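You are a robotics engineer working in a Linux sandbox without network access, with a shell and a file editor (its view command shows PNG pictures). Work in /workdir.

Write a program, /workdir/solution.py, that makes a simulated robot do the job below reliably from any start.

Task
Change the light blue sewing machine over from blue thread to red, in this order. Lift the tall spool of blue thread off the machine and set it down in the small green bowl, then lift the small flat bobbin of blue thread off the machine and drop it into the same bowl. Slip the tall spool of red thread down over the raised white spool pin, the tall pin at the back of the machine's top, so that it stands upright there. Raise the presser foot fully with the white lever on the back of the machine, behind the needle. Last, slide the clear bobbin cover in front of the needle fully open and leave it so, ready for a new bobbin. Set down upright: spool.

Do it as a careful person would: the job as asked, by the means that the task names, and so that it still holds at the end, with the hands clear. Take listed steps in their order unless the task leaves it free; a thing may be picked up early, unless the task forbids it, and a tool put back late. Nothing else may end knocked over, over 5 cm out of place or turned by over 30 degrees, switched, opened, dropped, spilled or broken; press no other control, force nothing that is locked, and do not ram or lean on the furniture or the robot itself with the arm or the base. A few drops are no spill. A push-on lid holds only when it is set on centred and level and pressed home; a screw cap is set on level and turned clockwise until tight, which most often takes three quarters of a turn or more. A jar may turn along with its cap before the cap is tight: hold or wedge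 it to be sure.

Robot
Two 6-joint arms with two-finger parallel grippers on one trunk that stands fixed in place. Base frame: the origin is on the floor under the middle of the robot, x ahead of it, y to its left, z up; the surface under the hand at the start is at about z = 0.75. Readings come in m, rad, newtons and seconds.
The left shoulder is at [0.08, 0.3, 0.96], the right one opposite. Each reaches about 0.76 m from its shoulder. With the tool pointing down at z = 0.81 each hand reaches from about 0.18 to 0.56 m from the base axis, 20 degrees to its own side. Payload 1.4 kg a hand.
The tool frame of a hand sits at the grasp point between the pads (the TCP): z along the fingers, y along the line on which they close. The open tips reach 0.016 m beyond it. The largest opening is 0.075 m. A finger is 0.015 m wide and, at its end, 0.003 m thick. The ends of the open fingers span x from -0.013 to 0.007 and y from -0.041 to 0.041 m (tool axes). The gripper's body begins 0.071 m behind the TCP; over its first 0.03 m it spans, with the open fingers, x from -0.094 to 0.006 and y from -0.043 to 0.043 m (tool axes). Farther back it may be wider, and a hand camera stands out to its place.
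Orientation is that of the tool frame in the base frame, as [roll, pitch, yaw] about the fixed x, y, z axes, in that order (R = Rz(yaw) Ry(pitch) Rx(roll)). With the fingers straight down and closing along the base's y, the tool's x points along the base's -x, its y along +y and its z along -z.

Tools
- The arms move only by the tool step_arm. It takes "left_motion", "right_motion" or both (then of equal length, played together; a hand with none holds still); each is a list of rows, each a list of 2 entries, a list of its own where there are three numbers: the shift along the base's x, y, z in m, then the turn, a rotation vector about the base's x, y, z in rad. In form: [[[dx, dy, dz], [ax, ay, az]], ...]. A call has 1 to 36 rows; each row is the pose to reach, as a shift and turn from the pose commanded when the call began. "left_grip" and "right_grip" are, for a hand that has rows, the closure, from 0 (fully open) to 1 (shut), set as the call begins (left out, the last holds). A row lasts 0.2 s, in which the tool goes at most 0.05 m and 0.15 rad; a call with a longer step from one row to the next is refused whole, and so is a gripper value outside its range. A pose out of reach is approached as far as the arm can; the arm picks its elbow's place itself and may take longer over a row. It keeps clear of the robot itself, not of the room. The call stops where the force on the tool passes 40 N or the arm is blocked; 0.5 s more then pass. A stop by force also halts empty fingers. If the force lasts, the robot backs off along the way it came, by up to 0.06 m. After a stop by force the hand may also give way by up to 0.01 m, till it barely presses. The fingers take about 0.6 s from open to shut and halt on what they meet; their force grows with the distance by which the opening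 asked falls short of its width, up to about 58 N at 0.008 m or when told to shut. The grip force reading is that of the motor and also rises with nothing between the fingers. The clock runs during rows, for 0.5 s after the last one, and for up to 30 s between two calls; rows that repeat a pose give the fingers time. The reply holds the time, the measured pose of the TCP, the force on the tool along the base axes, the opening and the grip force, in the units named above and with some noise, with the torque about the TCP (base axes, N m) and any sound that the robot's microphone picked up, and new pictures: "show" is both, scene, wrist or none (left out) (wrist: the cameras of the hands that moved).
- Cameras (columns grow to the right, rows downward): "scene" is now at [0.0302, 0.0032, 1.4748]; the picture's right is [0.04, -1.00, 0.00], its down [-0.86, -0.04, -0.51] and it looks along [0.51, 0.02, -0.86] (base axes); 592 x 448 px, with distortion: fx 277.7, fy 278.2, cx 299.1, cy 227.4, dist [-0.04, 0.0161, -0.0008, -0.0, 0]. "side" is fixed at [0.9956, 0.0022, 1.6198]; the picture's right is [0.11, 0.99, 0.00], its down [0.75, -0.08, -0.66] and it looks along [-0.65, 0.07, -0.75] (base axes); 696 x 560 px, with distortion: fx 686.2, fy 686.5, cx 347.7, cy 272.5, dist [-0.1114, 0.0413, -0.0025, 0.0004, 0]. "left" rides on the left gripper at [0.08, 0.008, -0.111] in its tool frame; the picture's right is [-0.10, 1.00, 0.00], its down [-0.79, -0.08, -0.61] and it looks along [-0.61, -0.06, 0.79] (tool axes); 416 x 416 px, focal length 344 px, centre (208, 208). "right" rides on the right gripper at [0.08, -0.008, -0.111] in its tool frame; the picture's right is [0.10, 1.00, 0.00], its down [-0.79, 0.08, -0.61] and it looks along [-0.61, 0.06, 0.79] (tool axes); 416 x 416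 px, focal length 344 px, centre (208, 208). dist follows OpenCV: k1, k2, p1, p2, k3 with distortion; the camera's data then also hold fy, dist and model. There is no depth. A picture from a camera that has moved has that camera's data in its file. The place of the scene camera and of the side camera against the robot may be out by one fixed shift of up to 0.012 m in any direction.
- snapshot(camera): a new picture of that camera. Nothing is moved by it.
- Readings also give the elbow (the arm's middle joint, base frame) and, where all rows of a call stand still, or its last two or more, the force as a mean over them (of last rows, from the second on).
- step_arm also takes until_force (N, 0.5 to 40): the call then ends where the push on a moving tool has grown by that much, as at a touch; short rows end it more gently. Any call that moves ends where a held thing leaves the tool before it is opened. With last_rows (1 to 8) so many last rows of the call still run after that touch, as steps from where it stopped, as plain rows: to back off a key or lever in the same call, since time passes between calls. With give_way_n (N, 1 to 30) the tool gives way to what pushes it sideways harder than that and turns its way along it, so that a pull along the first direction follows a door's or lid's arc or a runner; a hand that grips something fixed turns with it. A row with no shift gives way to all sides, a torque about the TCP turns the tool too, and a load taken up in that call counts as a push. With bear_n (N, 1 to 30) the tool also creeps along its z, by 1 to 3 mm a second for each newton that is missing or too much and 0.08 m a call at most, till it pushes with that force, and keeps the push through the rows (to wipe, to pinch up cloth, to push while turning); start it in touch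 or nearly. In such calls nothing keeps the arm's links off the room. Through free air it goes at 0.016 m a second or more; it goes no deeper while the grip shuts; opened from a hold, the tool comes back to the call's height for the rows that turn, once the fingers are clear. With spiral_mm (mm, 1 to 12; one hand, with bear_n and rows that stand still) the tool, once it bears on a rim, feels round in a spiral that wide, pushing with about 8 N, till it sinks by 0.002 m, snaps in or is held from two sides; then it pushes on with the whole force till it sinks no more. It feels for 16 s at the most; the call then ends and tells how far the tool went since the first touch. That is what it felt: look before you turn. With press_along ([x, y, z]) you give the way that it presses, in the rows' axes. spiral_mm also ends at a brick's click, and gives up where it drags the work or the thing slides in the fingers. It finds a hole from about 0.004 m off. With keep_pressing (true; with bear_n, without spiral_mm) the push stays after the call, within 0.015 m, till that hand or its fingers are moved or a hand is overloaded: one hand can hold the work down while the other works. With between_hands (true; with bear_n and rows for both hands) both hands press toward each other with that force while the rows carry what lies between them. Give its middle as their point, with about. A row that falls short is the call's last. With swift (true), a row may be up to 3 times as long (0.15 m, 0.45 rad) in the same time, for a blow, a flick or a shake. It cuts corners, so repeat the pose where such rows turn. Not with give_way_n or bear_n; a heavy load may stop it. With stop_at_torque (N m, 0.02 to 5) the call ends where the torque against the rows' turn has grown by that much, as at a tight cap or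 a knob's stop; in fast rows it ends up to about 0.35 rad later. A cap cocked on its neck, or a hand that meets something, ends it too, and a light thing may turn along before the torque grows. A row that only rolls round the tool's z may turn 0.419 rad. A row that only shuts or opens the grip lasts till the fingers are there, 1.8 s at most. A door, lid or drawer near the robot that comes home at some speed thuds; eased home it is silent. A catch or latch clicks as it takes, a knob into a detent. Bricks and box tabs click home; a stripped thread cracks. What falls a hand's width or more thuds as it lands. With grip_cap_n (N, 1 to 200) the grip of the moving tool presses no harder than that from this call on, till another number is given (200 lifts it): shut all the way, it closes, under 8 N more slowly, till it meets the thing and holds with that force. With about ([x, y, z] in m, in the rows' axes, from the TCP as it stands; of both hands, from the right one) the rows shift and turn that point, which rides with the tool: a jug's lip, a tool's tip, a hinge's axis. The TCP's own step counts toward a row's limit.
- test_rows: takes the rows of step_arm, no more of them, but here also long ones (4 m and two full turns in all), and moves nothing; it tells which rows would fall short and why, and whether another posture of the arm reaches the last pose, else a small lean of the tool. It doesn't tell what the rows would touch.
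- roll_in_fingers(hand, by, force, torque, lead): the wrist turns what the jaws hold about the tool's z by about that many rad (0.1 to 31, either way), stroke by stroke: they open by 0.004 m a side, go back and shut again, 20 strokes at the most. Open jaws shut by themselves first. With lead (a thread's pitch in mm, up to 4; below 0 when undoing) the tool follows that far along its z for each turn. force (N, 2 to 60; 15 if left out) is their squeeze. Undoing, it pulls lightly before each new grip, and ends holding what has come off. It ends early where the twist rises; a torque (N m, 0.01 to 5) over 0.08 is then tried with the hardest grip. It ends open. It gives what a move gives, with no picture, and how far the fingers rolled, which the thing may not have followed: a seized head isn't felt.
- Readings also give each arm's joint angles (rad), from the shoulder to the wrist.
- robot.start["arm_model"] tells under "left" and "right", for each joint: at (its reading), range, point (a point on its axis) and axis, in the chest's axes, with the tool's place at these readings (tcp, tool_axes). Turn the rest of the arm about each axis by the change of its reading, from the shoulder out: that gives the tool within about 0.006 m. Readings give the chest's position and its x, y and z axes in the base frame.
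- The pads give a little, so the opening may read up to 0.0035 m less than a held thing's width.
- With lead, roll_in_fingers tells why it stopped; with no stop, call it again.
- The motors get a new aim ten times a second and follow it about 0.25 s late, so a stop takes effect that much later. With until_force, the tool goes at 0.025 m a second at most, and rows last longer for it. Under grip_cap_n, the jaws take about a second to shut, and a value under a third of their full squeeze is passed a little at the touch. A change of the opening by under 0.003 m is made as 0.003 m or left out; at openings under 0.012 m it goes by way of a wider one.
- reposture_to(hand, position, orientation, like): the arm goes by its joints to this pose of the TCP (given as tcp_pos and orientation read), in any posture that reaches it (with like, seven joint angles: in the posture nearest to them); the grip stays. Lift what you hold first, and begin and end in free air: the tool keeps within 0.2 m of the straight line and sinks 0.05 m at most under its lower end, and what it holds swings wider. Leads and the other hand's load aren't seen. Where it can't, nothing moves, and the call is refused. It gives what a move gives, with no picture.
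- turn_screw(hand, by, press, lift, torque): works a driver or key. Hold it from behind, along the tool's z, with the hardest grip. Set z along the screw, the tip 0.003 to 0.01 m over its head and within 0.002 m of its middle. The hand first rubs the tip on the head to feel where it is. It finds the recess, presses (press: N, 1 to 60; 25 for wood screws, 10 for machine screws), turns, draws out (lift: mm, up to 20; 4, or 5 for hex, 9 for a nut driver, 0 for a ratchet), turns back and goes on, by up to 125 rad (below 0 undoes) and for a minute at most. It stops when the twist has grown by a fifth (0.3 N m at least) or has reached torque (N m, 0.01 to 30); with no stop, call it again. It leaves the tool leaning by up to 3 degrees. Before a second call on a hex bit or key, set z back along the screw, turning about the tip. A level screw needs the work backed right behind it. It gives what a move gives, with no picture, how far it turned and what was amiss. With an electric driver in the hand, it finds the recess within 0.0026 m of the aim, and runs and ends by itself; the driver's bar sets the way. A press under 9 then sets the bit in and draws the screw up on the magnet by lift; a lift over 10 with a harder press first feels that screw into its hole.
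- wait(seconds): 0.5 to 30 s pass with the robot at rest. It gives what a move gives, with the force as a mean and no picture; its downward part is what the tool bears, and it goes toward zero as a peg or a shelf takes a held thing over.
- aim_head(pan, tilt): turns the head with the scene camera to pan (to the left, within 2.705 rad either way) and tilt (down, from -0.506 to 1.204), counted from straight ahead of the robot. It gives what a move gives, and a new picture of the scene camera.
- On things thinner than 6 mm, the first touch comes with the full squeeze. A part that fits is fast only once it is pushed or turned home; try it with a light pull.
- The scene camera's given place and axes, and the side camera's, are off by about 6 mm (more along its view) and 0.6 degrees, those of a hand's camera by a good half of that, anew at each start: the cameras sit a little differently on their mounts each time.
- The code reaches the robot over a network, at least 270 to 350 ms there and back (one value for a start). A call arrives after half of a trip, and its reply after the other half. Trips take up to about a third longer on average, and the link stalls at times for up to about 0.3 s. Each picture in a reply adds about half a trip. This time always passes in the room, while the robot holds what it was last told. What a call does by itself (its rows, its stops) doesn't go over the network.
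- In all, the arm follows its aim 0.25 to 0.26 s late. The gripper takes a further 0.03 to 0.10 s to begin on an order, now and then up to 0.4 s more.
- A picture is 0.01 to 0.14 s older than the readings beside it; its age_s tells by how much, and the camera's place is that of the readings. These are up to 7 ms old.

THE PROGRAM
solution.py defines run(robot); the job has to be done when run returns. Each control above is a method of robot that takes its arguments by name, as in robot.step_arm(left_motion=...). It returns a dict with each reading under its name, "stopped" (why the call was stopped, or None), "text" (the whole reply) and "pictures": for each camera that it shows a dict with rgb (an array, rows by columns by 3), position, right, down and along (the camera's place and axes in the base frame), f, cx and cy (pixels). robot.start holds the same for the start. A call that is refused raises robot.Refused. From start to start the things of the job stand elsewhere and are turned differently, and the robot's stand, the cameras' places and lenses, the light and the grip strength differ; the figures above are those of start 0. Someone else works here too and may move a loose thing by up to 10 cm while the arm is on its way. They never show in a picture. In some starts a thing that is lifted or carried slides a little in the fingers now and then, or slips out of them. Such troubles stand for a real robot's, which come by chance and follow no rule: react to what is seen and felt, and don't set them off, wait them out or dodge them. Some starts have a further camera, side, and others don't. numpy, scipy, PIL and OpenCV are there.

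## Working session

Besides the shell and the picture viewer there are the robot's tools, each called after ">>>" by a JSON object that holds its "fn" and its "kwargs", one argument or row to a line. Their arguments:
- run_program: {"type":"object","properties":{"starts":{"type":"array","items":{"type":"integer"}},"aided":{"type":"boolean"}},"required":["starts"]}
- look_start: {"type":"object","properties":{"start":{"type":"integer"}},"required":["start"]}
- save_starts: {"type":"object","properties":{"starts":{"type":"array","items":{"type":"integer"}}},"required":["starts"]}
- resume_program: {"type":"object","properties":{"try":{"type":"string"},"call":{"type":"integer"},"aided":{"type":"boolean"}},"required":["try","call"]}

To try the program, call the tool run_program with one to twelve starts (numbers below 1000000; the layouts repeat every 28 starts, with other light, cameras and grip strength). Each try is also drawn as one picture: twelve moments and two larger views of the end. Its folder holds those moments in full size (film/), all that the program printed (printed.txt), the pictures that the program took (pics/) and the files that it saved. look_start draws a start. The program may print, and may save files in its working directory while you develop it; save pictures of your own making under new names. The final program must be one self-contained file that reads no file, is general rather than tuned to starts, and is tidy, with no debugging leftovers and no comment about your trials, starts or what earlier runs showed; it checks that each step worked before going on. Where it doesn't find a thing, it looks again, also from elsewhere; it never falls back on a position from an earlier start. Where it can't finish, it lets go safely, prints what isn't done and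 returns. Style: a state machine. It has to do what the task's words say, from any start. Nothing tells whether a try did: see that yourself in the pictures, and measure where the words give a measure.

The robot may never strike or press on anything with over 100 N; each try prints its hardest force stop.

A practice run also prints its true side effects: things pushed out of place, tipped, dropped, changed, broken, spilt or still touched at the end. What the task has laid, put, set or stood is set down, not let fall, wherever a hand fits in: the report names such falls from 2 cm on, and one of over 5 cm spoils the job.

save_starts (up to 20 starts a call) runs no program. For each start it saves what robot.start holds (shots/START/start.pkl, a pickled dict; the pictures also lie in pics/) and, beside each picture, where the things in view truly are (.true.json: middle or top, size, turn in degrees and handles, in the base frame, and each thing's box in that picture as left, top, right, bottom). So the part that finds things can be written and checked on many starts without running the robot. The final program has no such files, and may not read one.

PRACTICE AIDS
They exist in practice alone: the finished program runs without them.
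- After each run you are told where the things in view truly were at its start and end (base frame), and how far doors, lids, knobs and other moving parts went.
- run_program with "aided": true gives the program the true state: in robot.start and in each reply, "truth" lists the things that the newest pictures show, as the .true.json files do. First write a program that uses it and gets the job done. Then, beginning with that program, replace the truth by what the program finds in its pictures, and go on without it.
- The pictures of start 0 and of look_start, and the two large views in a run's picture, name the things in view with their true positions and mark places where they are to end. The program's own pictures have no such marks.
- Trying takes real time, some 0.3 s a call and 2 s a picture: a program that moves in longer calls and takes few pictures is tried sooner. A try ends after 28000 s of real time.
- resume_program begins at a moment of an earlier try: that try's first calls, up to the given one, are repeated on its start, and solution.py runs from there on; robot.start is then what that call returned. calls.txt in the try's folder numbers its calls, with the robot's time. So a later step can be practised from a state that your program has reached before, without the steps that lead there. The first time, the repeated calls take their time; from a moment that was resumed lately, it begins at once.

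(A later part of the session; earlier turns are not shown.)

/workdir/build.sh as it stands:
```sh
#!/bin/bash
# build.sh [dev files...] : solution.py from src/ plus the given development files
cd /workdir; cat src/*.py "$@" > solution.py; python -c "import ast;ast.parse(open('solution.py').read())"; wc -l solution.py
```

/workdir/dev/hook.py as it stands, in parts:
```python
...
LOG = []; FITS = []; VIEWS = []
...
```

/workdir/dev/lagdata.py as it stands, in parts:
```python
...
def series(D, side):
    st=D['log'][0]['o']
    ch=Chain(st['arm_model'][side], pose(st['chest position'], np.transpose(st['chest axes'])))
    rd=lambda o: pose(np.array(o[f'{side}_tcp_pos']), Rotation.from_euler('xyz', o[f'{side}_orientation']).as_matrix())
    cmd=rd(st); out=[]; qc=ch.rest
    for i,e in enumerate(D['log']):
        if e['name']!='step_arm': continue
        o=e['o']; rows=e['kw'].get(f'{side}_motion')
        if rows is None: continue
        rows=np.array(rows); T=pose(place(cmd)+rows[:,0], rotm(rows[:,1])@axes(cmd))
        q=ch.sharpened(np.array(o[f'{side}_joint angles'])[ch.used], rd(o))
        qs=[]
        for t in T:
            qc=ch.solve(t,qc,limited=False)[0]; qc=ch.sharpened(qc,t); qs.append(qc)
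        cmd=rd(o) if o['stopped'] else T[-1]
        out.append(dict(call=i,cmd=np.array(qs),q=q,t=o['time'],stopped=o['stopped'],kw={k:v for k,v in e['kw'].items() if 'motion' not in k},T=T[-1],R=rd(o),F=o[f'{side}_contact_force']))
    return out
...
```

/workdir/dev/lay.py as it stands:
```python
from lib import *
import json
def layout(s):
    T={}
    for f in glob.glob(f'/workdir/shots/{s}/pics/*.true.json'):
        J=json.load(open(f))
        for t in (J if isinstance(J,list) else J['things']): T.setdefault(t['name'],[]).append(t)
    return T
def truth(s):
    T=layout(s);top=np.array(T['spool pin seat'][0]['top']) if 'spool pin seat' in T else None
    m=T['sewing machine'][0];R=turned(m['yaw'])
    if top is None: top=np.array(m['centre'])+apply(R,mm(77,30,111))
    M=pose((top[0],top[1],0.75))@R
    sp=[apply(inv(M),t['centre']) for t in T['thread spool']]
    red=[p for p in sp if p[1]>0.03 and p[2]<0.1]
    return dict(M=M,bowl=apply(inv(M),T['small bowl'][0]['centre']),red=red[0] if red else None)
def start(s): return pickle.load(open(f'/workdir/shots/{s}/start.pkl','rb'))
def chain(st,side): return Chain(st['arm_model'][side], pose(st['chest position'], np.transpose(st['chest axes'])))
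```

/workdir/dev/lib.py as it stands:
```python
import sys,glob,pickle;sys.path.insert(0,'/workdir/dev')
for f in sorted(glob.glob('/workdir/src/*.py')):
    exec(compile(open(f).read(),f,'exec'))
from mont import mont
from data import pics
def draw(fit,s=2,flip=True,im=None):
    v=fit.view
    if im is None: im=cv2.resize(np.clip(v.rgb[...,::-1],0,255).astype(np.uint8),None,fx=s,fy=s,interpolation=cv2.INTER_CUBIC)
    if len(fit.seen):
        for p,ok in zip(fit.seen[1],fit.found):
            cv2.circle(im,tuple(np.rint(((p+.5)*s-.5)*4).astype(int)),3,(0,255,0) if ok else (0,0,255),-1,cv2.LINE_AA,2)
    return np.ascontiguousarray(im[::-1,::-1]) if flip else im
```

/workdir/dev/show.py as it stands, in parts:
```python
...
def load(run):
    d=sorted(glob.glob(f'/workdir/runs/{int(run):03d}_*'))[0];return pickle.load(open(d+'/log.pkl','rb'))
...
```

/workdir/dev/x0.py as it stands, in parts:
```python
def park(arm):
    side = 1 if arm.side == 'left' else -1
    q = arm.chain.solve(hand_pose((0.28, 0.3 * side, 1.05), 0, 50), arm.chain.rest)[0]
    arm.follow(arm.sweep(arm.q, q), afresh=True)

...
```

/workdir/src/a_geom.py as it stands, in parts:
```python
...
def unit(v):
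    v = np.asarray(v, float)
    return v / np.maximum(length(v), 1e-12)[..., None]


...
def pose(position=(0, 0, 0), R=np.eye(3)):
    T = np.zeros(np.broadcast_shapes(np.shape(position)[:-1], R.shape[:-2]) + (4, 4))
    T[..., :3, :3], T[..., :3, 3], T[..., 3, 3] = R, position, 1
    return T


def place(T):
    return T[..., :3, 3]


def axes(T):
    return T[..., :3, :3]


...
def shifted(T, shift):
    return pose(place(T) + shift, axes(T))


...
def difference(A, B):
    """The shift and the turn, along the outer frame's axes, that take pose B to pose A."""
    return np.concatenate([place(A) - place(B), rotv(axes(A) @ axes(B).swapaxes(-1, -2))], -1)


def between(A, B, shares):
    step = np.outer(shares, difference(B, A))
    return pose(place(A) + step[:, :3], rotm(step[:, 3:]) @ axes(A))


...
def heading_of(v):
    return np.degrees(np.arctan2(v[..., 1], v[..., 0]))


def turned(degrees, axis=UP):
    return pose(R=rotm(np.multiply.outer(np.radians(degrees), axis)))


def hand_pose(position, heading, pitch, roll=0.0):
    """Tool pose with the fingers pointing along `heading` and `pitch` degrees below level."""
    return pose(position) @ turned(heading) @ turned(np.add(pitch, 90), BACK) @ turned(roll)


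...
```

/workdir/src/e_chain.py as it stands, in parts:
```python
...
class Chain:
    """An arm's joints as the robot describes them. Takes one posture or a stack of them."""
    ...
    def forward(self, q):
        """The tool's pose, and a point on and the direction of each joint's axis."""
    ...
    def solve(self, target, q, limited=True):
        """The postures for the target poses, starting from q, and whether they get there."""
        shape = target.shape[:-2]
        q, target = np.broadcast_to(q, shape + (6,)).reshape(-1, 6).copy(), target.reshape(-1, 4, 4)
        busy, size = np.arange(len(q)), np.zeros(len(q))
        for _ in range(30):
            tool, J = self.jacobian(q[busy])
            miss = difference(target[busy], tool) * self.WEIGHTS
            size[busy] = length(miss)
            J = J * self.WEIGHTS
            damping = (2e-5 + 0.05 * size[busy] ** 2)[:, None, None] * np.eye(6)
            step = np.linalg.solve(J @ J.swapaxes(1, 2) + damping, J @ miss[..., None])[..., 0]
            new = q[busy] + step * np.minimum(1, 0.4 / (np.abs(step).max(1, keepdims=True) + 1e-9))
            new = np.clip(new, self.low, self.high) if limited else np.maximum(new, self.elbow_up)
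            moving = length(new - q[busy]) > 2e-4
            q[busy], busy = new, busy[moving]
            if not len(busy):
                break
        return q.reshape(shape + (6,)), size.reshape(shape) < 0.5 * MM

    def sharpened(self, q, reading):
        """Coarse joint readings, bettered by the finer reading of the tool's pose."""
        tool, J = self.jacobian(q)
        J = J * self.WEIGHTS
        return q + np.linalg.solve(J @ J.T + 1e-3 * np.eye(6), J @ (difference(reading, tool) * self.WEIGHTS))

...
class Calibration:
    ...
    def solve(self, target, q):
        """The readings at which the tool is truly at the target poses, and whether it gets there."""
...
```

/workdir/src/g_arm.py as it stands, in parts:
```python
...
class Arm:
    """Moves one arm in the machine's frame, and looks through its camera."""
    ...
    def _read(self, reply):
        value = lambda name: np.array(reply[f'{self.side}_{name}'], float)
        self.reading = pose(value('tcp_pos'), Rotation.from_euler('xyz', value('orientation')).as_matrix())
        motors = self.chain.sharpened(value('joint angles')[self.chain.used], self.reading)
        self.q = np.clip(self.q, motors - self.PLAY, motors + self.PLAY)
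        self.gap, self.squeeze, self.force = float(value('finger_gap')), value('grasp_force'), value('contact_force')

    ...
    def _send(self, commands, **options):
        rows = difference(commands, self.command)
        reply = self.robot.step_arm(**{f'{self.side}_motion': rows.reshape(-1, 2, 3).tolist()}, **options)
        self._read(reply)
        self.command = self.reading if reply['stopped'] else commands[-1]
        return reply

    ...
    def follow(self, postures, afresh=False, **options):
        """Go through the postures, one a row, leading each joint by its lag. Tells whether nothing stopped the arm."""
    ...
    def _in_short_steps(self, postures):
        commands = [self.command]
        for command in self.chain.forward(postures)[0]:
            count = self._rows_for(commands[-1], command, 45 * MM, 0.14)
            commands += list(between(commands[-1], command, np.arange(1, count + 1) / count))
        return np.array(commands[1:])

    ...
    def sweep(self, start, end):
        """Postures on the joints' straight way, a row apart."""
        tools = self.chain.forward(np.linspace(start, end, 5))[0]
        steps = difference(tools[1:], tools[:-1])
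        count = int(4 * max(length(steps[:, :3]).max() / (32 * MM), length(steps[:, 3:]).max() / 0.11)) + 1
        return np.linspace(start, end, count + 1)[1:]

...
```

View /tmp/m.png

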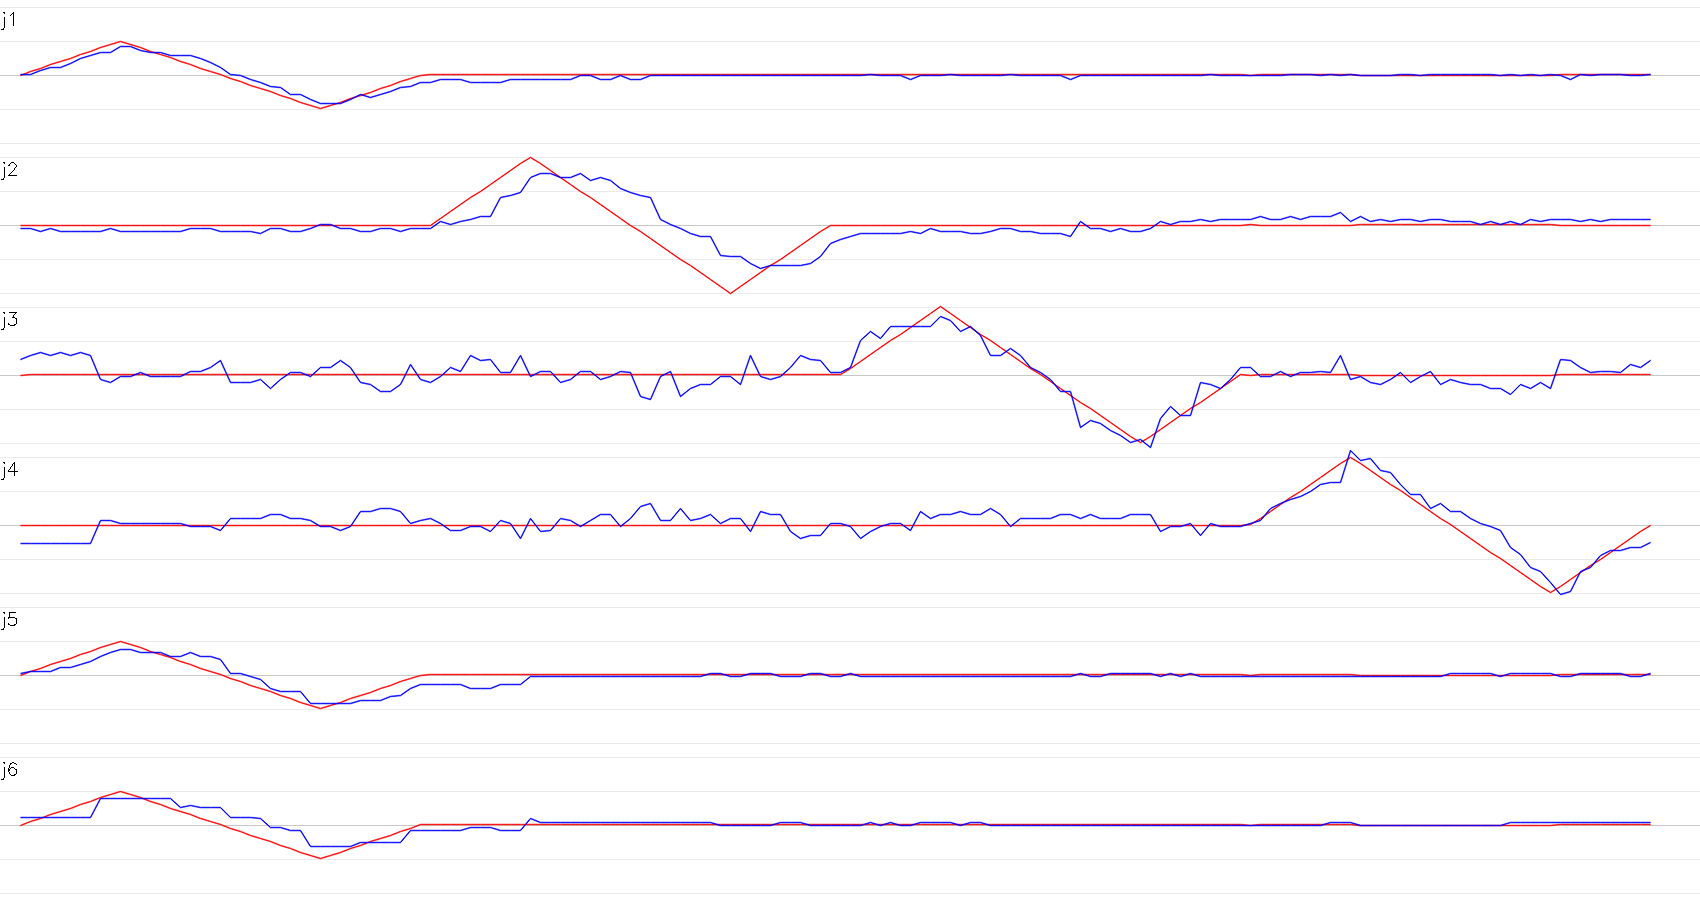

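```bash
cd /workdir/dev && cat > /tmp/t.py <<'E'
from lagdata import *
D=load(14);S=series(D,'left')[-164:]
st=D['log'][0]['o'];ch=Chain(st['arm_model']['left'], pose(st['chest position'], np.transpose(st['chest axes'])))
np.set_printoptions(linewidth=220,formatter={'float':lambda x:'%6.1f'%x})
for i,s in enumerate(S[:70]):
    o=D['log'][s['call']]['o'];qr=np.array(o['left_joint angles'])[ch.used]
    e=difference(s['R'],s['T'])*1e3; h=heading_of(place(s['T'])-[0.06,0.3,0]); Rz=axes(turned(-h))
    print('%2d'%i,'q-c',(qr-s['cmd'][-1])*1e3,'cart',Rz@e[:3],Rz@e[3:],'F',Rz@s['F'],o['left_moment'])
E
python < /tmp/t.py
```

```text
 0 q-c [   0.5   -1.8    9.3  -11.1    1.1    4.5] cart [   0.6    0.1   -1.4] [  -4.5   -2.0    2.0] F [   4.1   -0.4    1.9] [0.01, 0.0, -0.01]
 1 q-c [  -1.5   -1.8   11.3  -11.1    0.1    2.5] cart [   0.5    0.2   -1.2] [  -3.1   -2.0    1.6] F [   3.3   -0.2    1.9] [-0.02, 0.01, 0.02]
 2 q-c [  -1.5   -3.8   13.3  -11.1   -1.9    0.5] cart [   0.5    0.6   -1.4] [  -1.7   -2.0    0.1] F [  -1.0    0.7   -1.1] [-0.01, -0.04, 0.0]
 3 q-c [  -1.5   -1.8   11.3  -11.1   -3.9   -1.5] cart [   0.4    1.2   -1.3] [  -0.3   -2.0   -0.3] F [  -1.3    0.1   -1.1] [0.0, 0.01, -0.02]
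 4 q-c [  -3.5   -3.8   13.3  -11.1   -3.9   -3.5] cart [   0.4    1.5   -1.6] [   1.1   -2.0   -2.8] F [  -3.1    0.0   -2.1] [-0.03, -0.02, -0.02]
 5 q-c [  -3.5   -3.8   11.3  -11.1   -5.9   -5.5] cart [   0.4    1.4   -0.8] [   3.1   -3.0   -3.3] F [   4.1    0.4    2.0] [0.03, 0.01, -0.06]
 6 q-c [  -2.5   -3.8   13.3  -11.1   -5.9   -7.5] cart [   0.4    1.4   -1.6] [   4.5   -2.0   -3.7] F [  -3.8   -0.5   -2.5] [-0.02, 0.0, -0.02]
 7 q-c [  -2.5   -3.8   11.3  -11.1   -5.9   -9.5] cart [   0.4    1.4   -0.8] [   6.4   -3.0   -4.3] F [   5.9    1.2    1.9] [0.01, 0.0, -0.02]
 8 q-c [  -2.5   -3.8   -2.7    2.9   -4.9   -0.5] cart [  -0.5    1.2    2.8] [  -0.3   -3.3   -1.6] F [   7.7    0.5    4.1] [0.04, 0.09, -0.04]
 9 q-c [  -4.5   -1.8   -4.7    2.9   -4.9   -2.5] cart [  -0.5    2.4    2.4] [   0.9   -3.3   -2.0] F [   2.5    0.8    1.7] [-0.01, 0.04, -0.02]
10 q-c [  -3.5   -3.8   -0.7    0.9   -4.9   -4.5] cart [  -0.6    2.0    2.3] [   2.6   -4.2   -3.5] F [  -2.9   -0.1   -1.5] [0.0, 0.03, -0.03]
11 q-c [  -1.5   -3.8   -0.7    0.9   -2.9   -2.5] cart [  -0.8    0.7    2.6] [   1.2   -4.3   -3.1] F [   3.0    1.1    1.4] [0.06, 0.08, -0.07]
12 q-c [  -1.5   -3.8    1.3    0.9   -2.9   -0.5] cart [  -0.8    0.5    2.0] [  -0.3   -4.3   -0.6] F [  -5.6    0.6   -2.2] [-0.03, -0.02, -0.05]
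13 q-c [  -0.5   -3.8   -0.7    0.9   -0.9    1.5] cart [  -0.7   -0.0    2.2] [  -1.7   -4.3   -0.2] F [  -3.2   -0.3   -1.2] [0.0, -0.04, 0.0]
14 q-c [   1.5   -3.8   -0.7    0.9    1.1    3.5] cart [  -0.7   -0.3    2.1] [  -3.1   -4.3    0.3] F [  -3.4   -0.1   -1.7] [0.03, -0.05, -0.01]
15 q-c [   1.5   -3.8   -0.7    0.9    1.1    5.5] cart [  -0.6   -0.5    2.5] [  -4.6   -3.3    2.7] F [  -1.9   -0.5    0.6] [0.01, -0.01, 0.05]
16 q-c [   3.5   -3.8   -0.7    0.9    3.1    2.5] cart [  -0.6   -0.9    2.5] [  -1.9   -3.1    2.6] F [   0.0   -0.7    0.6] [0.0, 0.04, 0.01]
17 q-c [   5.5   -1.8    2.3   -1.1    7.1    5.5] cart [  -0.7   -2.1   -0.5] [  -3.5    1.9    3.1] F [  -6.5   -0.2   -2.3] [-0.06, 0.03, 0.02]
18 q-c [   5.5   -1.8    2.3   -1.1    7.1    6.5] cart [  -0.4   -2.3   -0.1] [  -4.8   -0.1    3.5] F [   0.7   -0.4    0.8] [0.0, 0.08, 0.04]
19 q-c [   5.5   -1.8    4.3   -1.1    9.1    8.5] cart [  -0.4   -3.0   -0.2] [  -6.2   -0.1    4.0] F [   0.4   -0.6    1.3] [0.01, 0.01, 0.01]
20 q-c [   4.5   -3.8    8.3   -3.1    9.1   10.5] cart [  -0.6   -2.0   -0.6] [  -8.2    1.9    6.5] F [  -4.6   -0.7   -1.5] [-0.06, -0.01, 0.05]
21 q-c [   2.5   -3.8   -4.7    3.9    3.1    6.5] cart [  -1.4   -1.6    3.3] [  -5.4   -4.0    1.4] F [   0.7   -1.1   -0.2] [-0.02, 0.04, 0.04]
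22 q-c [   3.5   -3.8   -4.7    3.9    5.1    8.5] cart [  -1.2   -1.8    3.0] [  -7.4   -3.0    0.9] F [  -7.0    0.0   -3.8] [-0.05, -0.06, 0.07]
23 q-c [   3.5   -3.8   -4.7    3.9    5.1   10.5] cart [  -1.2   -1.8    3.3] [  -8.8   -4.0    3.3] F [  -6.4   -0.9   -3.7] [-0.06, -0.05, 0.05]
24 q-c [   3.5   -4.8   -2.7    3.9    5.1   11.5] cart [  -1.2   -1.7    3.3] [ -10.2   -3.9    3.8] F [  -6.6   -1.3   -3.9] [-0.09, -0.03, 0.05]
25 q-c [   3.5   -1.8   -7.7    5.9    2.1    8.5] cart [  -0.7   -2.2    3.2] [  -6.7   -2.9    0.8] F [   8.8    0.0    5.0] [0.02, 0.12, -0.04]
26 q-c [   4.5   -1.8   -2.7    5.9    2.1   10.5] cart [  -1.0   -2.2    0.8] [  -8.6    2.2    0.3] F [   4.7   -0.1    2.3] [0.0, 0.08, 0.0]
27 q-c [   2.5   -3.8    1.3    3.9    4.1   10.5] cart [  -0.9   -1.8    0.4] [  -9.4    2.2    2.7] F [  -4.0   -1.0   -1.4] [-0.05, 0.0, 0.02]
28 q-c [   4.5   -3.8    1.3    3.9    6.1   12.5] cart [  -0.9   -1.9    0.4] [ -10.9    2.2    5.2] F [  -3.2   -0.8   -1.0] [-0.02, 0.06, 0.07]
29 q-c [   3.5   -1.8   -0.7    2.9    1.1    5.5] cart [  -0.6   -1.7    1.3] [  -5.2   -1.9    1.6] F [  10.2   -0.1    4.9] [0.07, 0.11, 0.06]
30 q-c [   3.5    0.2    4.3   -1.1    3.1    7.5] cart [  -0.1   -2.0   -1.4] [  -7.1    3.1    0.2] F [   4.6    0.0    1.4] [0.0, 0.08, 0.03]
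31 q-c [   1.5    0.2    4.3   -1.1    1.1    5.5] cart [  -0.2   -0.9   -1.5] [  -5.7    3.1   -0.3] F [   4.4   -0.2    2.2] [0.01, 0.07, 0.06]
32 q-c [  -0.5   -1.8    8.3   -3.1   -0.9    3.5] cart [  -0.3   -0.5   -1.9] [  -4.3    3.0   -0.7] F [  -2.5   -1.0   -0.7] [0.0, 0.05, 0.03]
33 q-c [  -0.5   -1.8    4.3   -1.1   -2.9    1.5] cart [  -0.5   -0.4   -1.4] [  -2.6    4.0   -1.2] F [   1.7   -0.3    1.0] [-0.02, 0.08, 0.01]
34 q-c [   0.5   -3.8   -4.7    7.9   -2.9    1.5] cart [  -1.4   -0.6    2.3] [  -1.6   -0.0   -2.6] F [   1.7    0.6   -0.4] [0.01, 0.06, -0.06]
35 q-c [  -3.5   -3.8   -5.7    7.9   -4.9   -0.5] cart [  -1.5    0.9    3.4] [  -0.3   -2.1   -3.1] F [   3.1   -0.7    1.7] [0.03, 0.06, 0.01]
36 q-c [  -3.5   -1.8   -9.7    9.9   -6.9   -2.5] cart [  -1.2    0.9    3.4] [   1.1   -2.1   -3.5] F [   1.7    0.6    0.4] [0.0, -0.02, -0.01]
37 q-c [  -3.5   -1.8   -9.7    9.9   -6.9   -4.5] cart [  -1.2    1.5    3.2] [   2.6   -2.1   -6.0] F [  -0.8    1.8   -0.5] [-0.01, 0.01, -0.06]
38 q-c [  -3.5   -3.8   -5.7    7.9   -7.9   -6.5] cart [  -1.3    1.1    2.5] [   4.3   -0.1   -7.4] F [ -13.1    0.3   -6.4] [-0.05, -0.09, -0.03]
39 q-c [  -4.5   -1.8    6.3    0.9   -5.9   -1.5] cart [  -0.5    1.6   -2.1] [   0.9    5.0   -2.2] F [ -13.0   -0.4   -6.2] [-0.05, -0.08, 0.01]
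40 q-c [  -4.5   -1.8   -2.7    2.9   -5.9   -3.5] cart [  -0.5    1.8    2.0] [   2.2   -4.0   -3.7] F [   3.3    1.1    0.5] [0.03, 0.0, -0.04]
41 q-c [  -4.5   -1.8   -4.7    3.9   -5.9   -3.5] cart [  -0.4    1.7    1.8] [   2.2   -2.0   -3.7] F [  -1.0    1.8    0.8] [0.06, -0.03, -0.04]
42 q-c [  -2.5   -1.8   -0.7    0.9   -5.9   -3.5] cart [  -0.6    1.6    2.0] [   2.2   -4.0   -3.7] F [  -1.8    0.9    1.4] [0.09, 0.08, -0.07]
43 q-c [  -2.5   -7.8    4.3   -3.1   -5.9   -3.5] cart [  -1.1    1.3    3.3] [   2.3   -6.0   -3.7] F [  -1.2    1.3    0.4] [0.0, -0.01, 0.0]
44 q-c [  -2.5   -9.8    2.3   -3.1   -5.9   -3.5] cart [  -1.6    1.3    5.7] [   2.3  -10.0   -3.7] F [   1.9   -0.1    2.6] [0.04, 0.03, 0.01]
45 q-c [  -4.5  -12.8   11.3   -1.1   -7.9   -1.5] cart [  -2.5    1.7    3.4] [  -0.1   -4.0   -5.6] F [ -10.5    0.2   -5.2] [-0.01, -0.07, -0.01]
46 q-c [  -4.5  -14.8    8.3   -1.1   -7.9   -1.5] cart [  -2.9    1.8    5.9] [   0.5   -8.0   -3.5] F [  -2.0    0.0   -0.3] [0.05, 0.03, 0.01]
47 q-c [  -4.5  -18.8    9.3   -4.1   -7.9   -1.5] cart [  -3.1    1.5    8.1] [   0.5  -13.0   -3.5] F [  -2.1    0.4    0.9] [0.04, 0.03, -0.04]
48 q-c [  -4.5  -11.8    1.3    2.9   -5.9   -3.5] cart [  -2.5    1.6    6.6] [   1.1   -9.0   -3.5] F [  -5.8   -0.1   -3.2] [0.02, -0.04, -0.01]
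49 q-c [  -2.5  -14.8    1.3    0.9   -5.9   -3.5] cart [  -2.1    1.2    8.2] [   1.1  -13.0   -3.6] F [  -6.2    0.6   -2.1] [0.0, 0.02, -0.02]
50 q-c [  -2.5  -16.8   11.3   -8.1   -5.9   -3.5] cart [  -2.2    1.1    6.1] [   1.2  -12.0   -3.6] F [   1.7    1.1    2.4] [0.05, 0.05, 0.0]
51 q-c [  -2.5  -11.8   -0.7    3.9   -0.9    3.5] cart [  -2.4    1.4    6.3] [  -2.9   -8.0    1.9] F [  -0.7    0.4    0.3] [0.01, 0.0, -0.05]
52 q-c [  -2.5   -5.8    2.3   -4.1   -0.9    1.5] cart [  -0.8    1.3    3.2] [  -2.3   -6.0    1.8] F [   4.6    0.1    3.6] [0.03, 0.09, -0.01]
53 q-c [  -2.5   -1.8    2.3   -3.1   -0.9    1.5] cart [  -0.3    1.4    0.6] [  -2.9   -2.0   -0.1] F [   2.6    0.5    1.3] [0.0, -0.01, 0.0]
54 q-c [  -2.5    0.2   -4.7    3.9   -0.9    1.5] cart [  -0.1    1.5    0.7] [  -1.7   -0.0    2.7] F [   8.5    0.2    3.0] [-0.02, 0.13, -0.02]
55 q-c [  -2.5    4.2   -2.7    2.9   -0.9    1.5] cart [   0.4    1.2   -2.2] [  -1.7    4.0    2.7] F [  -7.0    0.7   -4.0] [-0.06, -0.09, -0.03]
56 q-c [  -0.5   10.2    2.3   -1.1   -0.9    1.5] cart [   1.6    1.2   -6.7] [  -1.7   10.0    2.7] F [   7.8    0.5    3.1] [-0.01, 0.07, -0.01]
57 q-c [  -0.5   10.2    2.3    2.9   -0.9    1.5] cart [   1.2    1.1   -8.9] [  -2.0   17.0    1.7] F [  -3.0   -0.2   -3.3] [-0.05, -0.03, -0.03]
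58 q-c [  -2.5   16.2   -2.7    5.9   -0.9    1.5] cart [   2.2    1.3   -9.4] [  -2.3   18.0    0.8] F [   5.4    0.3    1.4] [0.02, 0.05, -0.02]
59 q-c [  -2.5   18.2   -0.7    5.9   -0.9    1.5] cart [   2.3    1.3  -12.0] [  -2.3   24.0    0.8] F [  -1.7   -0.6   -2.6] [-0.03, -0.05, -0.02]
60 q-c [  -0.5   17.2    2.3   -1.1   -0.9    1.5] cart [   3.3    0.8  -11.5] [  -1.7   19.0    0.7] F [   6.1    1.2   -0.1] [0.02, 0.05, -0.03]
61 q-c [  -2.5   19.2    1.3    3.9   -0.9    1.5] cart [   2.9    1.4  -13.3] [  -1.8   24.0    0.7] F [  -8.7   -0.3   -5.5] [-0.08, -0.1, -0.01]
62 q-c [  -2.5   21.2  -12.7   10.9   -0.9    1.5] cart [   2.8    1.1   -9.7] [  -1.8   20.0    2.6] F [   8.4    0.9    2.6] [0.0, 0.03, -0.01]
63 q-c [  -0.5   24.2  -14.7   12.9   -0.9    1.5] cart [   3.1    1.1  -10.4] [  -1.7   20.0    0.6] F [   8.3    0.6    3.0] [0.03, 0.01, -0.01]
64 q-c [  -0.5   15.2   -0.7    2.9   -0.9    1.5] cart [   2.5    0.9   -9.5] [  -1.5   16.0   -0.4] F [   8.6   -0.0    4.3] [0.05, 0.05, -0.01]
65 q-c [  -0.5   16.2    2.3    2.9   -0.9    1.5] cart [   2.6    0.9  -11.9] [  -1.5   21.0   -0.4] F [  -2.0   -0.8   -2.8] [-0.03, -0.01, -0.01]
66 q-c [  -0.5   18.2  -12.7    9.9   -0.9    1.5] cart [   2.3    0.8   -7.2] [  -1.5   15.0   -0.4] F [  -5.9   -0.3   -5.6] [-0.06, -0.09, -0.01]
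67 q-c [  -0.5   19.2   -7.7    2.9   -0.9    1.5] cart [   3.3    0.8   -8.5] [  -1.5   14.0   -0.4] F [   6.2   -0.1    2.5] [0.04, -0.02, -0.02]
68 q-c [  -0.5   21.2   -5.7    3.9   -0.9    1.5] cart [   3.4    1.0  -11.5] [  -1.5   19.0   -0.4] F [   1.9    0.1   -0.5] [-0.02, -0.05, -0.04]
69 q-c [  -0.5   25.2   -5.7    5.9    1.1    1.5] cart [   4.2    0.5  -13.5] [  -1.0   23.0    1.5] F [   3.6    0.3    0.6] [-0.04, -0.04, -0.02]
```

```bash
cd /workdir && cat > dev/x5.py <<'E'
def run(robot):
    L = Arm(robot, 'left'); park(L)
    send = lambda qs: L._send(L.chain.forward(np.array(qs))[0])
    rnd = np.random.default_rng(0); out = []
    def rec(tag, q): out.append((tag, q, np.array(LOG[-1]['o']['left_joint angles'])[L.chain.used], L.reading, LOG[-1]['o']['time']))
    for n, P in enumerate((hand_pose((0.63, -0.02, 1.1), -30, 15), hand_pose((0.58, 0.12, 1.1), -20, 25))):
        q0 = L.chain.solve(P, L.q)[0]
        print(q0 * 1e3)
        L.follow(L.sweep(L.q, q0), afresh=True)
        send([q0])
        for i in range(10): send([q0]); rec(f'{n} zero', q0)
        for i in range(8): L._read(robot.wait(seconds=1)); rec(f'{n} wait', q0)
        for i in range(12): q = q0 + 1e-3 * (i % 2) * np.eye(6)[5]; send([q]); rec(f'{n} tiny', q)
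        A = np.array([10, 35, 30, 30, 18, 18]) * 1e-3 * [1, 1, -1, 1, 1, 1]
        for name, wave in (('fast', [1, -.85, .7, -.55, .4, -.3, .2, -.1, 0]), ('slow', np.repeat([.9, -.7, .55, -.4, .3, -.2, .1, 0], 2))):
            for i in range(12):
                q = q0 + rnd.normal(size=6) * 0.015
                send(q + np.outer(wave, A)); rec(f'{n} {name}', q)
        if n == 0:
            for i in range(12):
                q = q0 + 1e-3 * (i % 2) * np.eye(6)[5]; T = L.chain.forward(q)[0]
                o = robot.reposture_to(hand='left', position=place(T).tolist(), orientation=Rotation.from_matrix(axes(T)).as_euler('xyz').tolist(), like=np.insert(q, 2, 0).tolist())
                L._read(o); L.command = T; rec(f'{n} repo', q)
            print(o['text'][:300])
    pickle.dump(out, open('steps.pkl', 'wb'))
E
./build.sh dev/x0.py dev/x5.py dev/hook.py
```

```text
1207 solution.py
```

>>> {"fn": "run_program", "kwargs": {
  "starts": [38]
}}

```text
start 38: the program ran to its end; ended at 54 s after 37 calls; force stops 0; side effects: none; picture: runs/015_start38/film.png
truly, at the start (base frame, m): thread spool middle [0.65, -0.033, 1.008], turned 0.0 degrees; small bowl middle [0.335, -0.189, 0.773], turned -94.0 degrees; wound bobbin middle [0.67, -0.056, 0.996], turned 0.0 degrees; thread spool middle [0.713, 0.114, 0.772], turned -57.0 degrees; spool pin seat top [0.65, -0.033, 0.986], turned 0.0 degrees; presser foot lever middle [0.501, 0.009, 0.885], turned to -0.0 degrees (shut 0.0, open 55.0); empty bobbin middle [0.545, -0.35, 0.756], turned 0.0 degrees; wound bobbin middle [0.535, -0.23, 0.756], turned 0.0 degrees; stitch dial middle [0.574, -0.12, 0.947], turned to 40.0 degrees (shut 0.0, open 280.0); presser foot middle [0.5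, -0.038, 0.843], slid to -0.0 (shut 0.0, open 0.008); dotted cotton patch middle [0.602, -0.486, 0.751], its own corners [[0.539, -0.574, 0.751], [0.667, -0.568, 0.751], [0.662, -0.401, 0.751], [0.535, -0.408, 0.752]], 100% lying open; sewing machine middle [0.573, -0.063, 0.875], turned 0.0 degrees; reverse lever middle [0.655, -0.113, 0.851], slid to -0.0 (shut 0.0, open 0.012); accessory drawer middle [0.615, -0.085, 0.767], slid to 0.0 (shut 0.0, open 0.06); thread spool middle [0.725, -0.34, 0.772], turned 0.0 degrees; power switch middle [0.713, -0.091, 0.853], slid to -0.0 (shut 0.0, open 0.01)
truly, at the end (base frame, m): thread spool middle [0.65, -0.033, 1.008], turned 0.0 degrees; small bowl middle [0.335, -0.189, 0.773], turned -94.0 degrees; wound bobbin middle [0.67, -0.056, 0.996], turned 0.0 degrees; thread spool middle [0.713, 0.114, 0.772], turned -57.0 degrees; spool pin seat top [0.65, -0.033, 0.986], turned 0.0 degrees; presser foot lever middle [0.501, 0.009, 0.885], turned to -0.0 degrees (shut 0.0, open 55.0); handwheel middle [0.72, -0.063, 0.94], turned to -0.0 degrees (shut 0.0, open 360.0); stitch dial middle [0.574, -0.12, 0.947], turned to 40.0 degrees (shut 0.0, open 280.0); empty bobbin middle [0.545, -0.35, 0.756], turned 0.0 degrees; wound bobbin middle [0.535, -0.23, 0.756], turned 0.0 degrees; sewing machine middle [0.573, -0.063, 0.875], turned 0.0 degrees; power switch middle [0.713, -0.091, 0.853], slid to -0.0 (shut 0.0, open 0.01); reverse lever middle [0.655, -0.113, 0.851], slid to -0.0 (shut 0.0, open 0.012); power plug middle [0.72, -0.043, 0.802], turned 90.0 degrees; presser foot middle [0.5, -0.038, 0.843], slid to -0.0 (shut 0.0, open 0.008); pedal plug middle [0.718, -0.085, 0.809], turned 90.0 degrees
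truly, parts that move: presser foot lever turns from 0 (shut) to 55 (open) degrees: -0 at the start, -0 to -0 on the way, -0 at the end; stitch dial turns from 0 (shut) to 280 (open) degrees: 40 at the start, 40 to 40 on the way, 40 at the end; presser foot slides from 0 (shut) to 8 (open) mm: -0 at the start, -0 to -0 on the way, -0 at the end; reverse lever slides from 0 (shut) to 12 (open) mm: -0 at the start, -0 to -0 on the way, -0 at the end; accessory drawer slides from 0 (shut) to 60 (open) mm: 0 at the start, 0 to 0 on the way, 0 at the end; power switch slides from 0 (shut) to 10 (open) mm: -0 at the start, -0 to -0 on the way, -0 at the end; handwheel turns from 0 (shut) to 360 (open) degrees: -0 at the start, -0 to -0 on the way, -0 at the end
[ 507.7  667.5  994.9  170.2 1555.4   -4.1]
Traceback (most recent call last):
  File "solution.py", line 1205, in run
    try: _run(Logged(robot))
         ~~~~^^^^^^^^^^^^^^^
  File "solution.py", line 1161, in run
    send(q + np.outer(wave, A)); rec(f'{n} {name}', q)
    ~~~~^^^^^^^^^^^^^^^^^^^^^^^
  File "solution.py", line 1146, in <lambda>
    send = lambda qs: L._send(L.chain.forward(np.array(qs))[0])
                      ~~~~~~~^^^^^^^^^^^^^^^^^^^^^^^^^^^^^^^^^^
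  File "solution.py", line 884, in _send
    reply = self.robot.step_arm(**{f'{self.side}_motion': rows.reshape(-1, 2, 3).tolist()}, **options)
  File "solution.py", line 1180, in call
    o = getattr(s._r, n)(**kw); LOG.append(dict(name=n, kw=kw, o=o))
Refused: row 1 steps farther than a row can; nothing moved
```

```bash
cd /workdir/dev && cat > /tmp/t.py <<'E'
from lay import *
o=pickle.load(open('/workdir/runs/015_start38/steps.pkl','rb'));ch=chain(start(38),'left')
np.set_printoptions(linewidth=220,formatter={'float':lambda x:'%5.1f'%x})
tags=list(dict.fromkeys(r[0] for r in o))
for t in tags:
    R=[r for r in o if r[0]==t];E=[];Q=[]
    for _,q,qr,T,tm in R:
        C=ch.forward(q)[0];e=difference(T,C)*1e3;Rz=axes(turned(-heading_of(place(C)-[0.06,0.3,0])));E.append(np.r_[Rz@e[:3],Rz@e[3:]]);Q.append((qr-q)*1e3)
    print(t,'q',np.mean(Q,0),'sd',np.std(Q,0),'cart',np.mean(E,0),'sd',np.std(E,0),'dt %.1f'%(R[-1][4]-R[-2][4]))
    if t[2:] in('zero','tiny','repo','wait'): print('    q3',np.array(Q)[:,2],'z',np.array(E)[:,2])
E
python < /tmp/t.py
```

```text
Traceback (most recent call last):
  File "<stdin>", line 2, in <module>
FileNotFoundError: [Errno 2] No such file or directory: '/workdir/runs/015_start38/steps.pkl'
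```

```bash
cd /workdir && sed -i 's/send = lambda qs: L._send(L.chain.forward(np.array(qs))\[0\])/send = lambda qs: L._send(L._in_short_steps(np.array(qs)))/' dev/x5.py && ./build.sh dev/x0.py dev/x5.py dev/hook.py
```

```text
1207 solution.py
```

>>> {"fn": "run_program", "kwargs": {
  "starts": [38],
  "aided": true
}}

```text
start 38: the program ran to its end; ended at 257 s after 125 calls; force stops 0; side effects: none; picture: runs/016_start38/film.png
truly, at the start (base frame, m): thread spool middle [0.65, -0.033, 1.008], turned 0.0 degrees; small bowl middle [0.335, -0.189, 0.773], turned -94.0 degrees; wound bobbin middle [0.67, -0.056, 0.996], turned 0.0 degrees; thread spool middle [0.713, 0.114, 0.772], turned -57.0 degrees; spool pin seat top [0.65, -0.033, 0.986], turned 0.0 degrees; presser foot lever middle [0.501, 0.009, 0.885], turned to -0.0 degrees (shut 0.0, open 55.0); empty bobbin middle [0.545, -0.35, 0.756], turned 0.0 degrees; wound bobbin middle [0.535, -0.23, 0.756], turned 0.0 degrees; stitch dial middle [0.574, -0.12, 0.947], turned to 40.0 degrees (shut 0.0, open 280.0); presser foot middle [0.5, -0.038, 0.843], slid to -0.0 (shut 0.0, open 0.008); dotted cotton patch middle [0.602, -0.486, 0.751], its own corners [[0.539, -0.574, 0.751], [0.667, -0.568, 0.751], [0.662, -0.401, 0.751], [0.535, -0.408, 0.752]], 100% lying open; sewing machine middle [0.573, -0.063, 0.875], turned 0.0 degrees; reverse lever middle [0.655, -0.113, 0.851], slid to -0.0 (shut 0.0, open 0.012); accessory drawer middle [0.615, -0.085, 0.767], slid to 0.0 (shut 0.0, open 0.06); thread spool middle [0.725, -0.34, 0.772], turned 0.0 degrees; power switch middle [0.713, -0.091, 0.853], slid to -0.0 (shut 0.0, open 0.01)
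truly, at the end (base frame, m): thread spool middle [0.651, -0.033, 1.008], turned -34.0 degrees; small bowl middle [0.335, -0.189, 0.773], turned -94.0 degrees; wound bobbin middle [0.67, -0.056, 0.996], turned 0.0 degrees; thread spool middle [0.713, 0.114, 0.772], turned -57.0 degrees; spool pin seat top [0.65, -0.033, 0.986], turned 0.0 degrees; presser foot lever middle [0.501, 0.009, 0.885], turned to -0.0 degrees (shut 0.0, open 55.0); empty bobbin middle [0.545, -0.35, 0.756], turned 0.0 degrees; wound bobbin middle [0.535, -0.23, 0.756], turned 0.0 degrees; stitch dial middle [0.574, -0.12, 0.947], turned to 40.0 degrees (shut 0.0, open 280.0); handwheel middle [0.72, -0.063, 0.94], turned to 0.0 degrees (shut 0.0, open 360.0); sewing machine middle [0.573, -0.063, 0.875], turned 0.0 degrees; presser foot middle [0.5, -0.038, 0.843], slid to -0.0 (shut 0.0, open 0.008); dotted cotton patch middle [0.602, -0.486, 0.751], its own corners [[0.539, -0.574, 0.751], [0.667, -0.568, 0.751], [0.662, -0.401, 0.751], [0.535, -0.408, 0.752]], 100% lying open; reverse lever middle [0.655, -0.113, 0.851], slid to -0.0 (shut 0.0, open 0.012); accessory drawer middle [0.615, -0.085, 0.767], slid to 0.0 (shut 0.0, open 0.06); power switch middle [0.713, -0.091, 0.853], slid to -0.0 (shut 0.0, open 0.01)
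truly, parts that move: presser foot lever turns from 0 (shut) to 55 (open) degrees: -0 at the start, -0 to -0 on the way, -0 at the end; stitch dial turns from 0 (shut) to 280 (open) degrees: 40 at the start, 40 to 40 on the way, 40 at the end; presser foot slides from 0 (shut) to 8 (open) mm: -0 at the start, -0 to -0 on the way, -0 at the end; reverse lever slides from 0 (shut) to 12 (open) mm: -0 at the start, -0 to -0 on the way, -0 at the end; accessory drawer slides from 0 (shut) to 60 (open) mm: 0 at the start, 0 to 0 on the way, 0 at the end; power switch slides from 0 (shut) to 10 (open) mm: -0 at the start, -0 to -0 on the way, -0 at the end; handwheel turns from 0 (shut) to 360 (open) degrees: -0 at the start, -0 to -0 on the way, 0 at the end
[ 507.7  667.5  994.9  170.2 1555.4   -4.1]
time: 137.2
left_tcp_pos: [0.6327, -0.0191, 1.0908]
left_orientation: [-3.14, 1.291, 2.625]
left_contact_force: [2.3, -1.8, 0.1]
left_moment: [-0.02, 0.05, 0.0]
left_finger_gap: 0.075
left_grasp_force: 0.1
left_joint angles: [0.506, 0.684, 0.0, 0.99, 0.176, 1.559, -0.003]
left_elbow: [0.2231, 0.2099
[ 327.8  310.2 1381.4  315.6 1551.5   -8.9]
```

```bash
cd /workdir/dev && sed -i 's/015_/016_/' /tmp/t.py && python < /tmp/t.py
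```

```text
0 zero q [  2.3  -0.5  -1.5  -4.2  -0.4  -2.9] sd [  0.0   0.0   0.8   0.0   0.0   0.0] cart [  0.4  -0.7   2.1   2.6  -7.1  -1.8] sd [  0.1   0.1   0.1   0.0   0.0   0.0] dt 1.0
    q3 [ -1.9  -1.9  -1.9  -1.9  -1.9  -1.9  -1.9  -1.9   0.1   0.1] z [  2.4   2.3   2.2   2.2   2.1   2.0   2.0   2.1   2.0   2.0]
0 wait q [  2.3  -0.5   0.8  -4.2  -0.4  -2.9] sd [  0.0   0.0   1.0   0.0   0.0   0.0] cart [  0.3  -0.5   1.4   2.1  -5.0  -2.4] sd [  0.0   0.0   0.3   0.0   0.0   1.0] dt 1.8
    q3 [  0.1   0.1   0.1   0.1   0.1   2.1   2.1   2.1] z [  1.8   1.7   1.6   1.3   1.2   1.2   1.1   1.0]
0 tiny q [  1.5  -1.3   2.8  -4.7  -0.4  -3.4] sd [  1.0   1.0   0.4   0.9   0.0   0.5] cart [ -0.0  -0.3   0.8   2.6  -3.0  -1.8] sd [  0.2   0.2   0.0   0.5   0.0   0.1] dt 1.0
    q3 [  2.1   2.1   2.1   3.1   3.1   3.1   3.1   3.1   3.1   3.1   3.1   3.1] z [  0.9   0.9   0.9   0.8   0.8   0.8   0.8   0.8   0.8   0.8   0.8   0.8]
0 fast q [  1.1   1.4   1.4   2.7   1.6  -0.5] sd [  1.0   2.3   4.3   4.0   1.9   1.1] cart [ -0.2  -0.2  -2.2   0.5   5.0   0.3] sd [  0.4   0.5   1.3   1.0   2.9   2.2] dt 2.6
0 slow q [  0.9   1.5  -0.5   2.0   0.1   1.2] sd [  1.0   2.6   3.3   4.8   2.4   1.7] cart [ -0.0  -0.6  -1.1  -1.2   3.1  -0.1] sd [  0.5   0.4   1.8   1.3   4.4   1.8] dt 4.0
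0 repo q [ -2.7  16.5  -4.4   5.8   3.6   0.6] sd [  1.0   0.0   0.5   0.0   0.0   0.5] cart [  2.0   2.3  -9.8   0.2  18.0   5.7] sd [  0.1   0.1   0.3   0.5   0.4   0.8] dt 1.0
    q3 [ -3.9  -3.9  -3.9  -3.9  -3.9  -3.9  -4.9  -4.9  -4.9  -4.9  -4.9  -4.9] z [-10.4 -10.1 -10.0  -9.9  -9.9  -9.8  -9.7  -9.7  -9.6  -9.5  -9.4  -9.2]
1 zero q [ -1.8  -1.2   9.0  -4.6  -5.5  -3.1] sd [  0.0   0.0   0.9   0.0   0.0   0.0] cart [ -0.5   0.2  -2.8   0.3   3.5  -3.2] sd [  0.0   0.0   0.2   0.0   0.0   0.7] dt 1.0
    q3 [  9.6   9.6   9.6   9.6   9.6   9.6   9.6   7.6   7.6   7.6] z [ -3.1  -3.0  -3.0  -2.9  -2.8  -2.8  -2.6  -2.5  -2.5  -2.4]
1 wait q [ -1.8  -1.2   7.2  -4.6  -5.5  -3.1] sd [  0.0   0.0   0.5   0.0   0.0   0.0] cart [ -0.3   0.3  -1.9   0.3   1.5  -5.0] sd [  0.1   0.1   0.3   0.0   0.0   0.0] dt 1.8
    q3 [  7.6   7.6   7.6   7.6   7.6   6.6   6.6   6.6] z [ -2.3  -2.2  -2.1  -1.9  -1.8  -1.7  -1.6  -1.5]
1 tiny q [ -1.2  -1.2   2.3  -0.2   0.1  -1.6] sd [  0.9   0.0   1.6   1.4   1.7   0.6] cart [ -0.2   0.5  -0.5   1.1   1.0  -0.7] sd [  0.0   0.2   0.3   0.5   0.5   1.3] dt 1.0
    q3 [  6.6   2.6   2.6   2.6   2.6   2.6   2.6   2.6   0.6   0.6   0.6   0.6] z [ -1.5  -0.8  -0.4  -0.4  -0.4  -0.4  -0.3  -0.3  -0.3  -0.3  -0.3  -0.3]
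1 fast q [  1.0   1.6   1.8  -0.5   0.9  -1.6] sd [  0.7   2.1   2.9   2.3   2.1   1.7] cart [  0.1  -0.1  -1.8   1.9   3.4  -0.5] sd [  0.4   0.4   1.2   1.2   3.2   2.3] dt 2.6
1 slow q [  0.6   3.3   1.6  -0.9  -0.2  -0.5] sd [  1.2   1.8   1.8   3.3   2.0   1.8] cart [  0.4  -0.1  -2.3   0.5   3.8  -0.7] sd [  0.5   0.2   1.4   1.8   3.3   1.9] dt 4.1
```

```bash
cd /workdir && python - <<'E'
s=open('src/e_chain.py').read()
s=s.replace('''        J = J * self.WEIGHTS
        return q + np.linalg.solve(J @ J.T + 1e-3 * np.eye(6), J @ (difference(reading, tool) * self.WEIGHTS))''','''        weights = np.repeat([5, 0.6], 3)
        J = J * weights
        return q + np.linalg.solve(J @ J.T + np.eye(6), J @ (difference(reading, tool) * weights))''')
open('src/e_chain.py','w').write(s)
s=open('dev/lagdata.py').read()
s=s.replace("qc=ch.sharpened(qc,t); ","")
open('dev/lagdata.py','w').write(s)
E
cat > dev/x5.py <<'E'
def run(robot):
    L = Arm(robot, 'left'); park(L)
    send = lambda qs: L._send(L._in_short_steps(np.array(qs)))
    rnd = np.random.default_rng(0); out = []
    def rec(tag, q): out.append((tag, q, np.array(LOG[-1]['o']['left_joint angles'])[L.chain.used], L.reading, LOG[-1]['o']['time']))
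    for n, P in enumerate((hand_pose((0.72, 0.3, 1.07), 0, 12), hand_pose((0.66, 0.3, 0.93), 0, 40), hand_pose((0.42, 0.3, 0.93), 0, 45))):
        q0 = L.chain.solve(P, L.q)[0]
        print(q0 * 1e3)
        L.follow(L.sweep(L.q, q0), afresh=True)
        A = np.array([10, 35, -28, 25, 18, 18]) * 1e-3
        for i in range(9):
          for name, wave in (('none', None), ('d100', [1, -.85, .7, -.55, .4, -.3, .2, -.1, 0]), ('d80', [.8, -.7, .6, -.5, .4, -.3, .15, 0]), ('d60', [.6, -.52, .45, -.37, .3, -.2, 0])):
            T = shifted(P, unit(rnd.normal(size=3) * [.5, 1, 1]) * 0.025)
            way = L.chain.solve(between(L.reading, T, np.arange(1, 6) / 5), L.q)[0]
            L.follow(way)
            if wave: send(way[-1] + np.outer(wave, A))
            rec(f'{n} {name}', way[-1])
    pickle.dump(out, open('steps.pkl', 'wb'))
E
./build.sh dev/x0.py dev/x5.py dev/hook.py
```

```text
1201 solution.py
```

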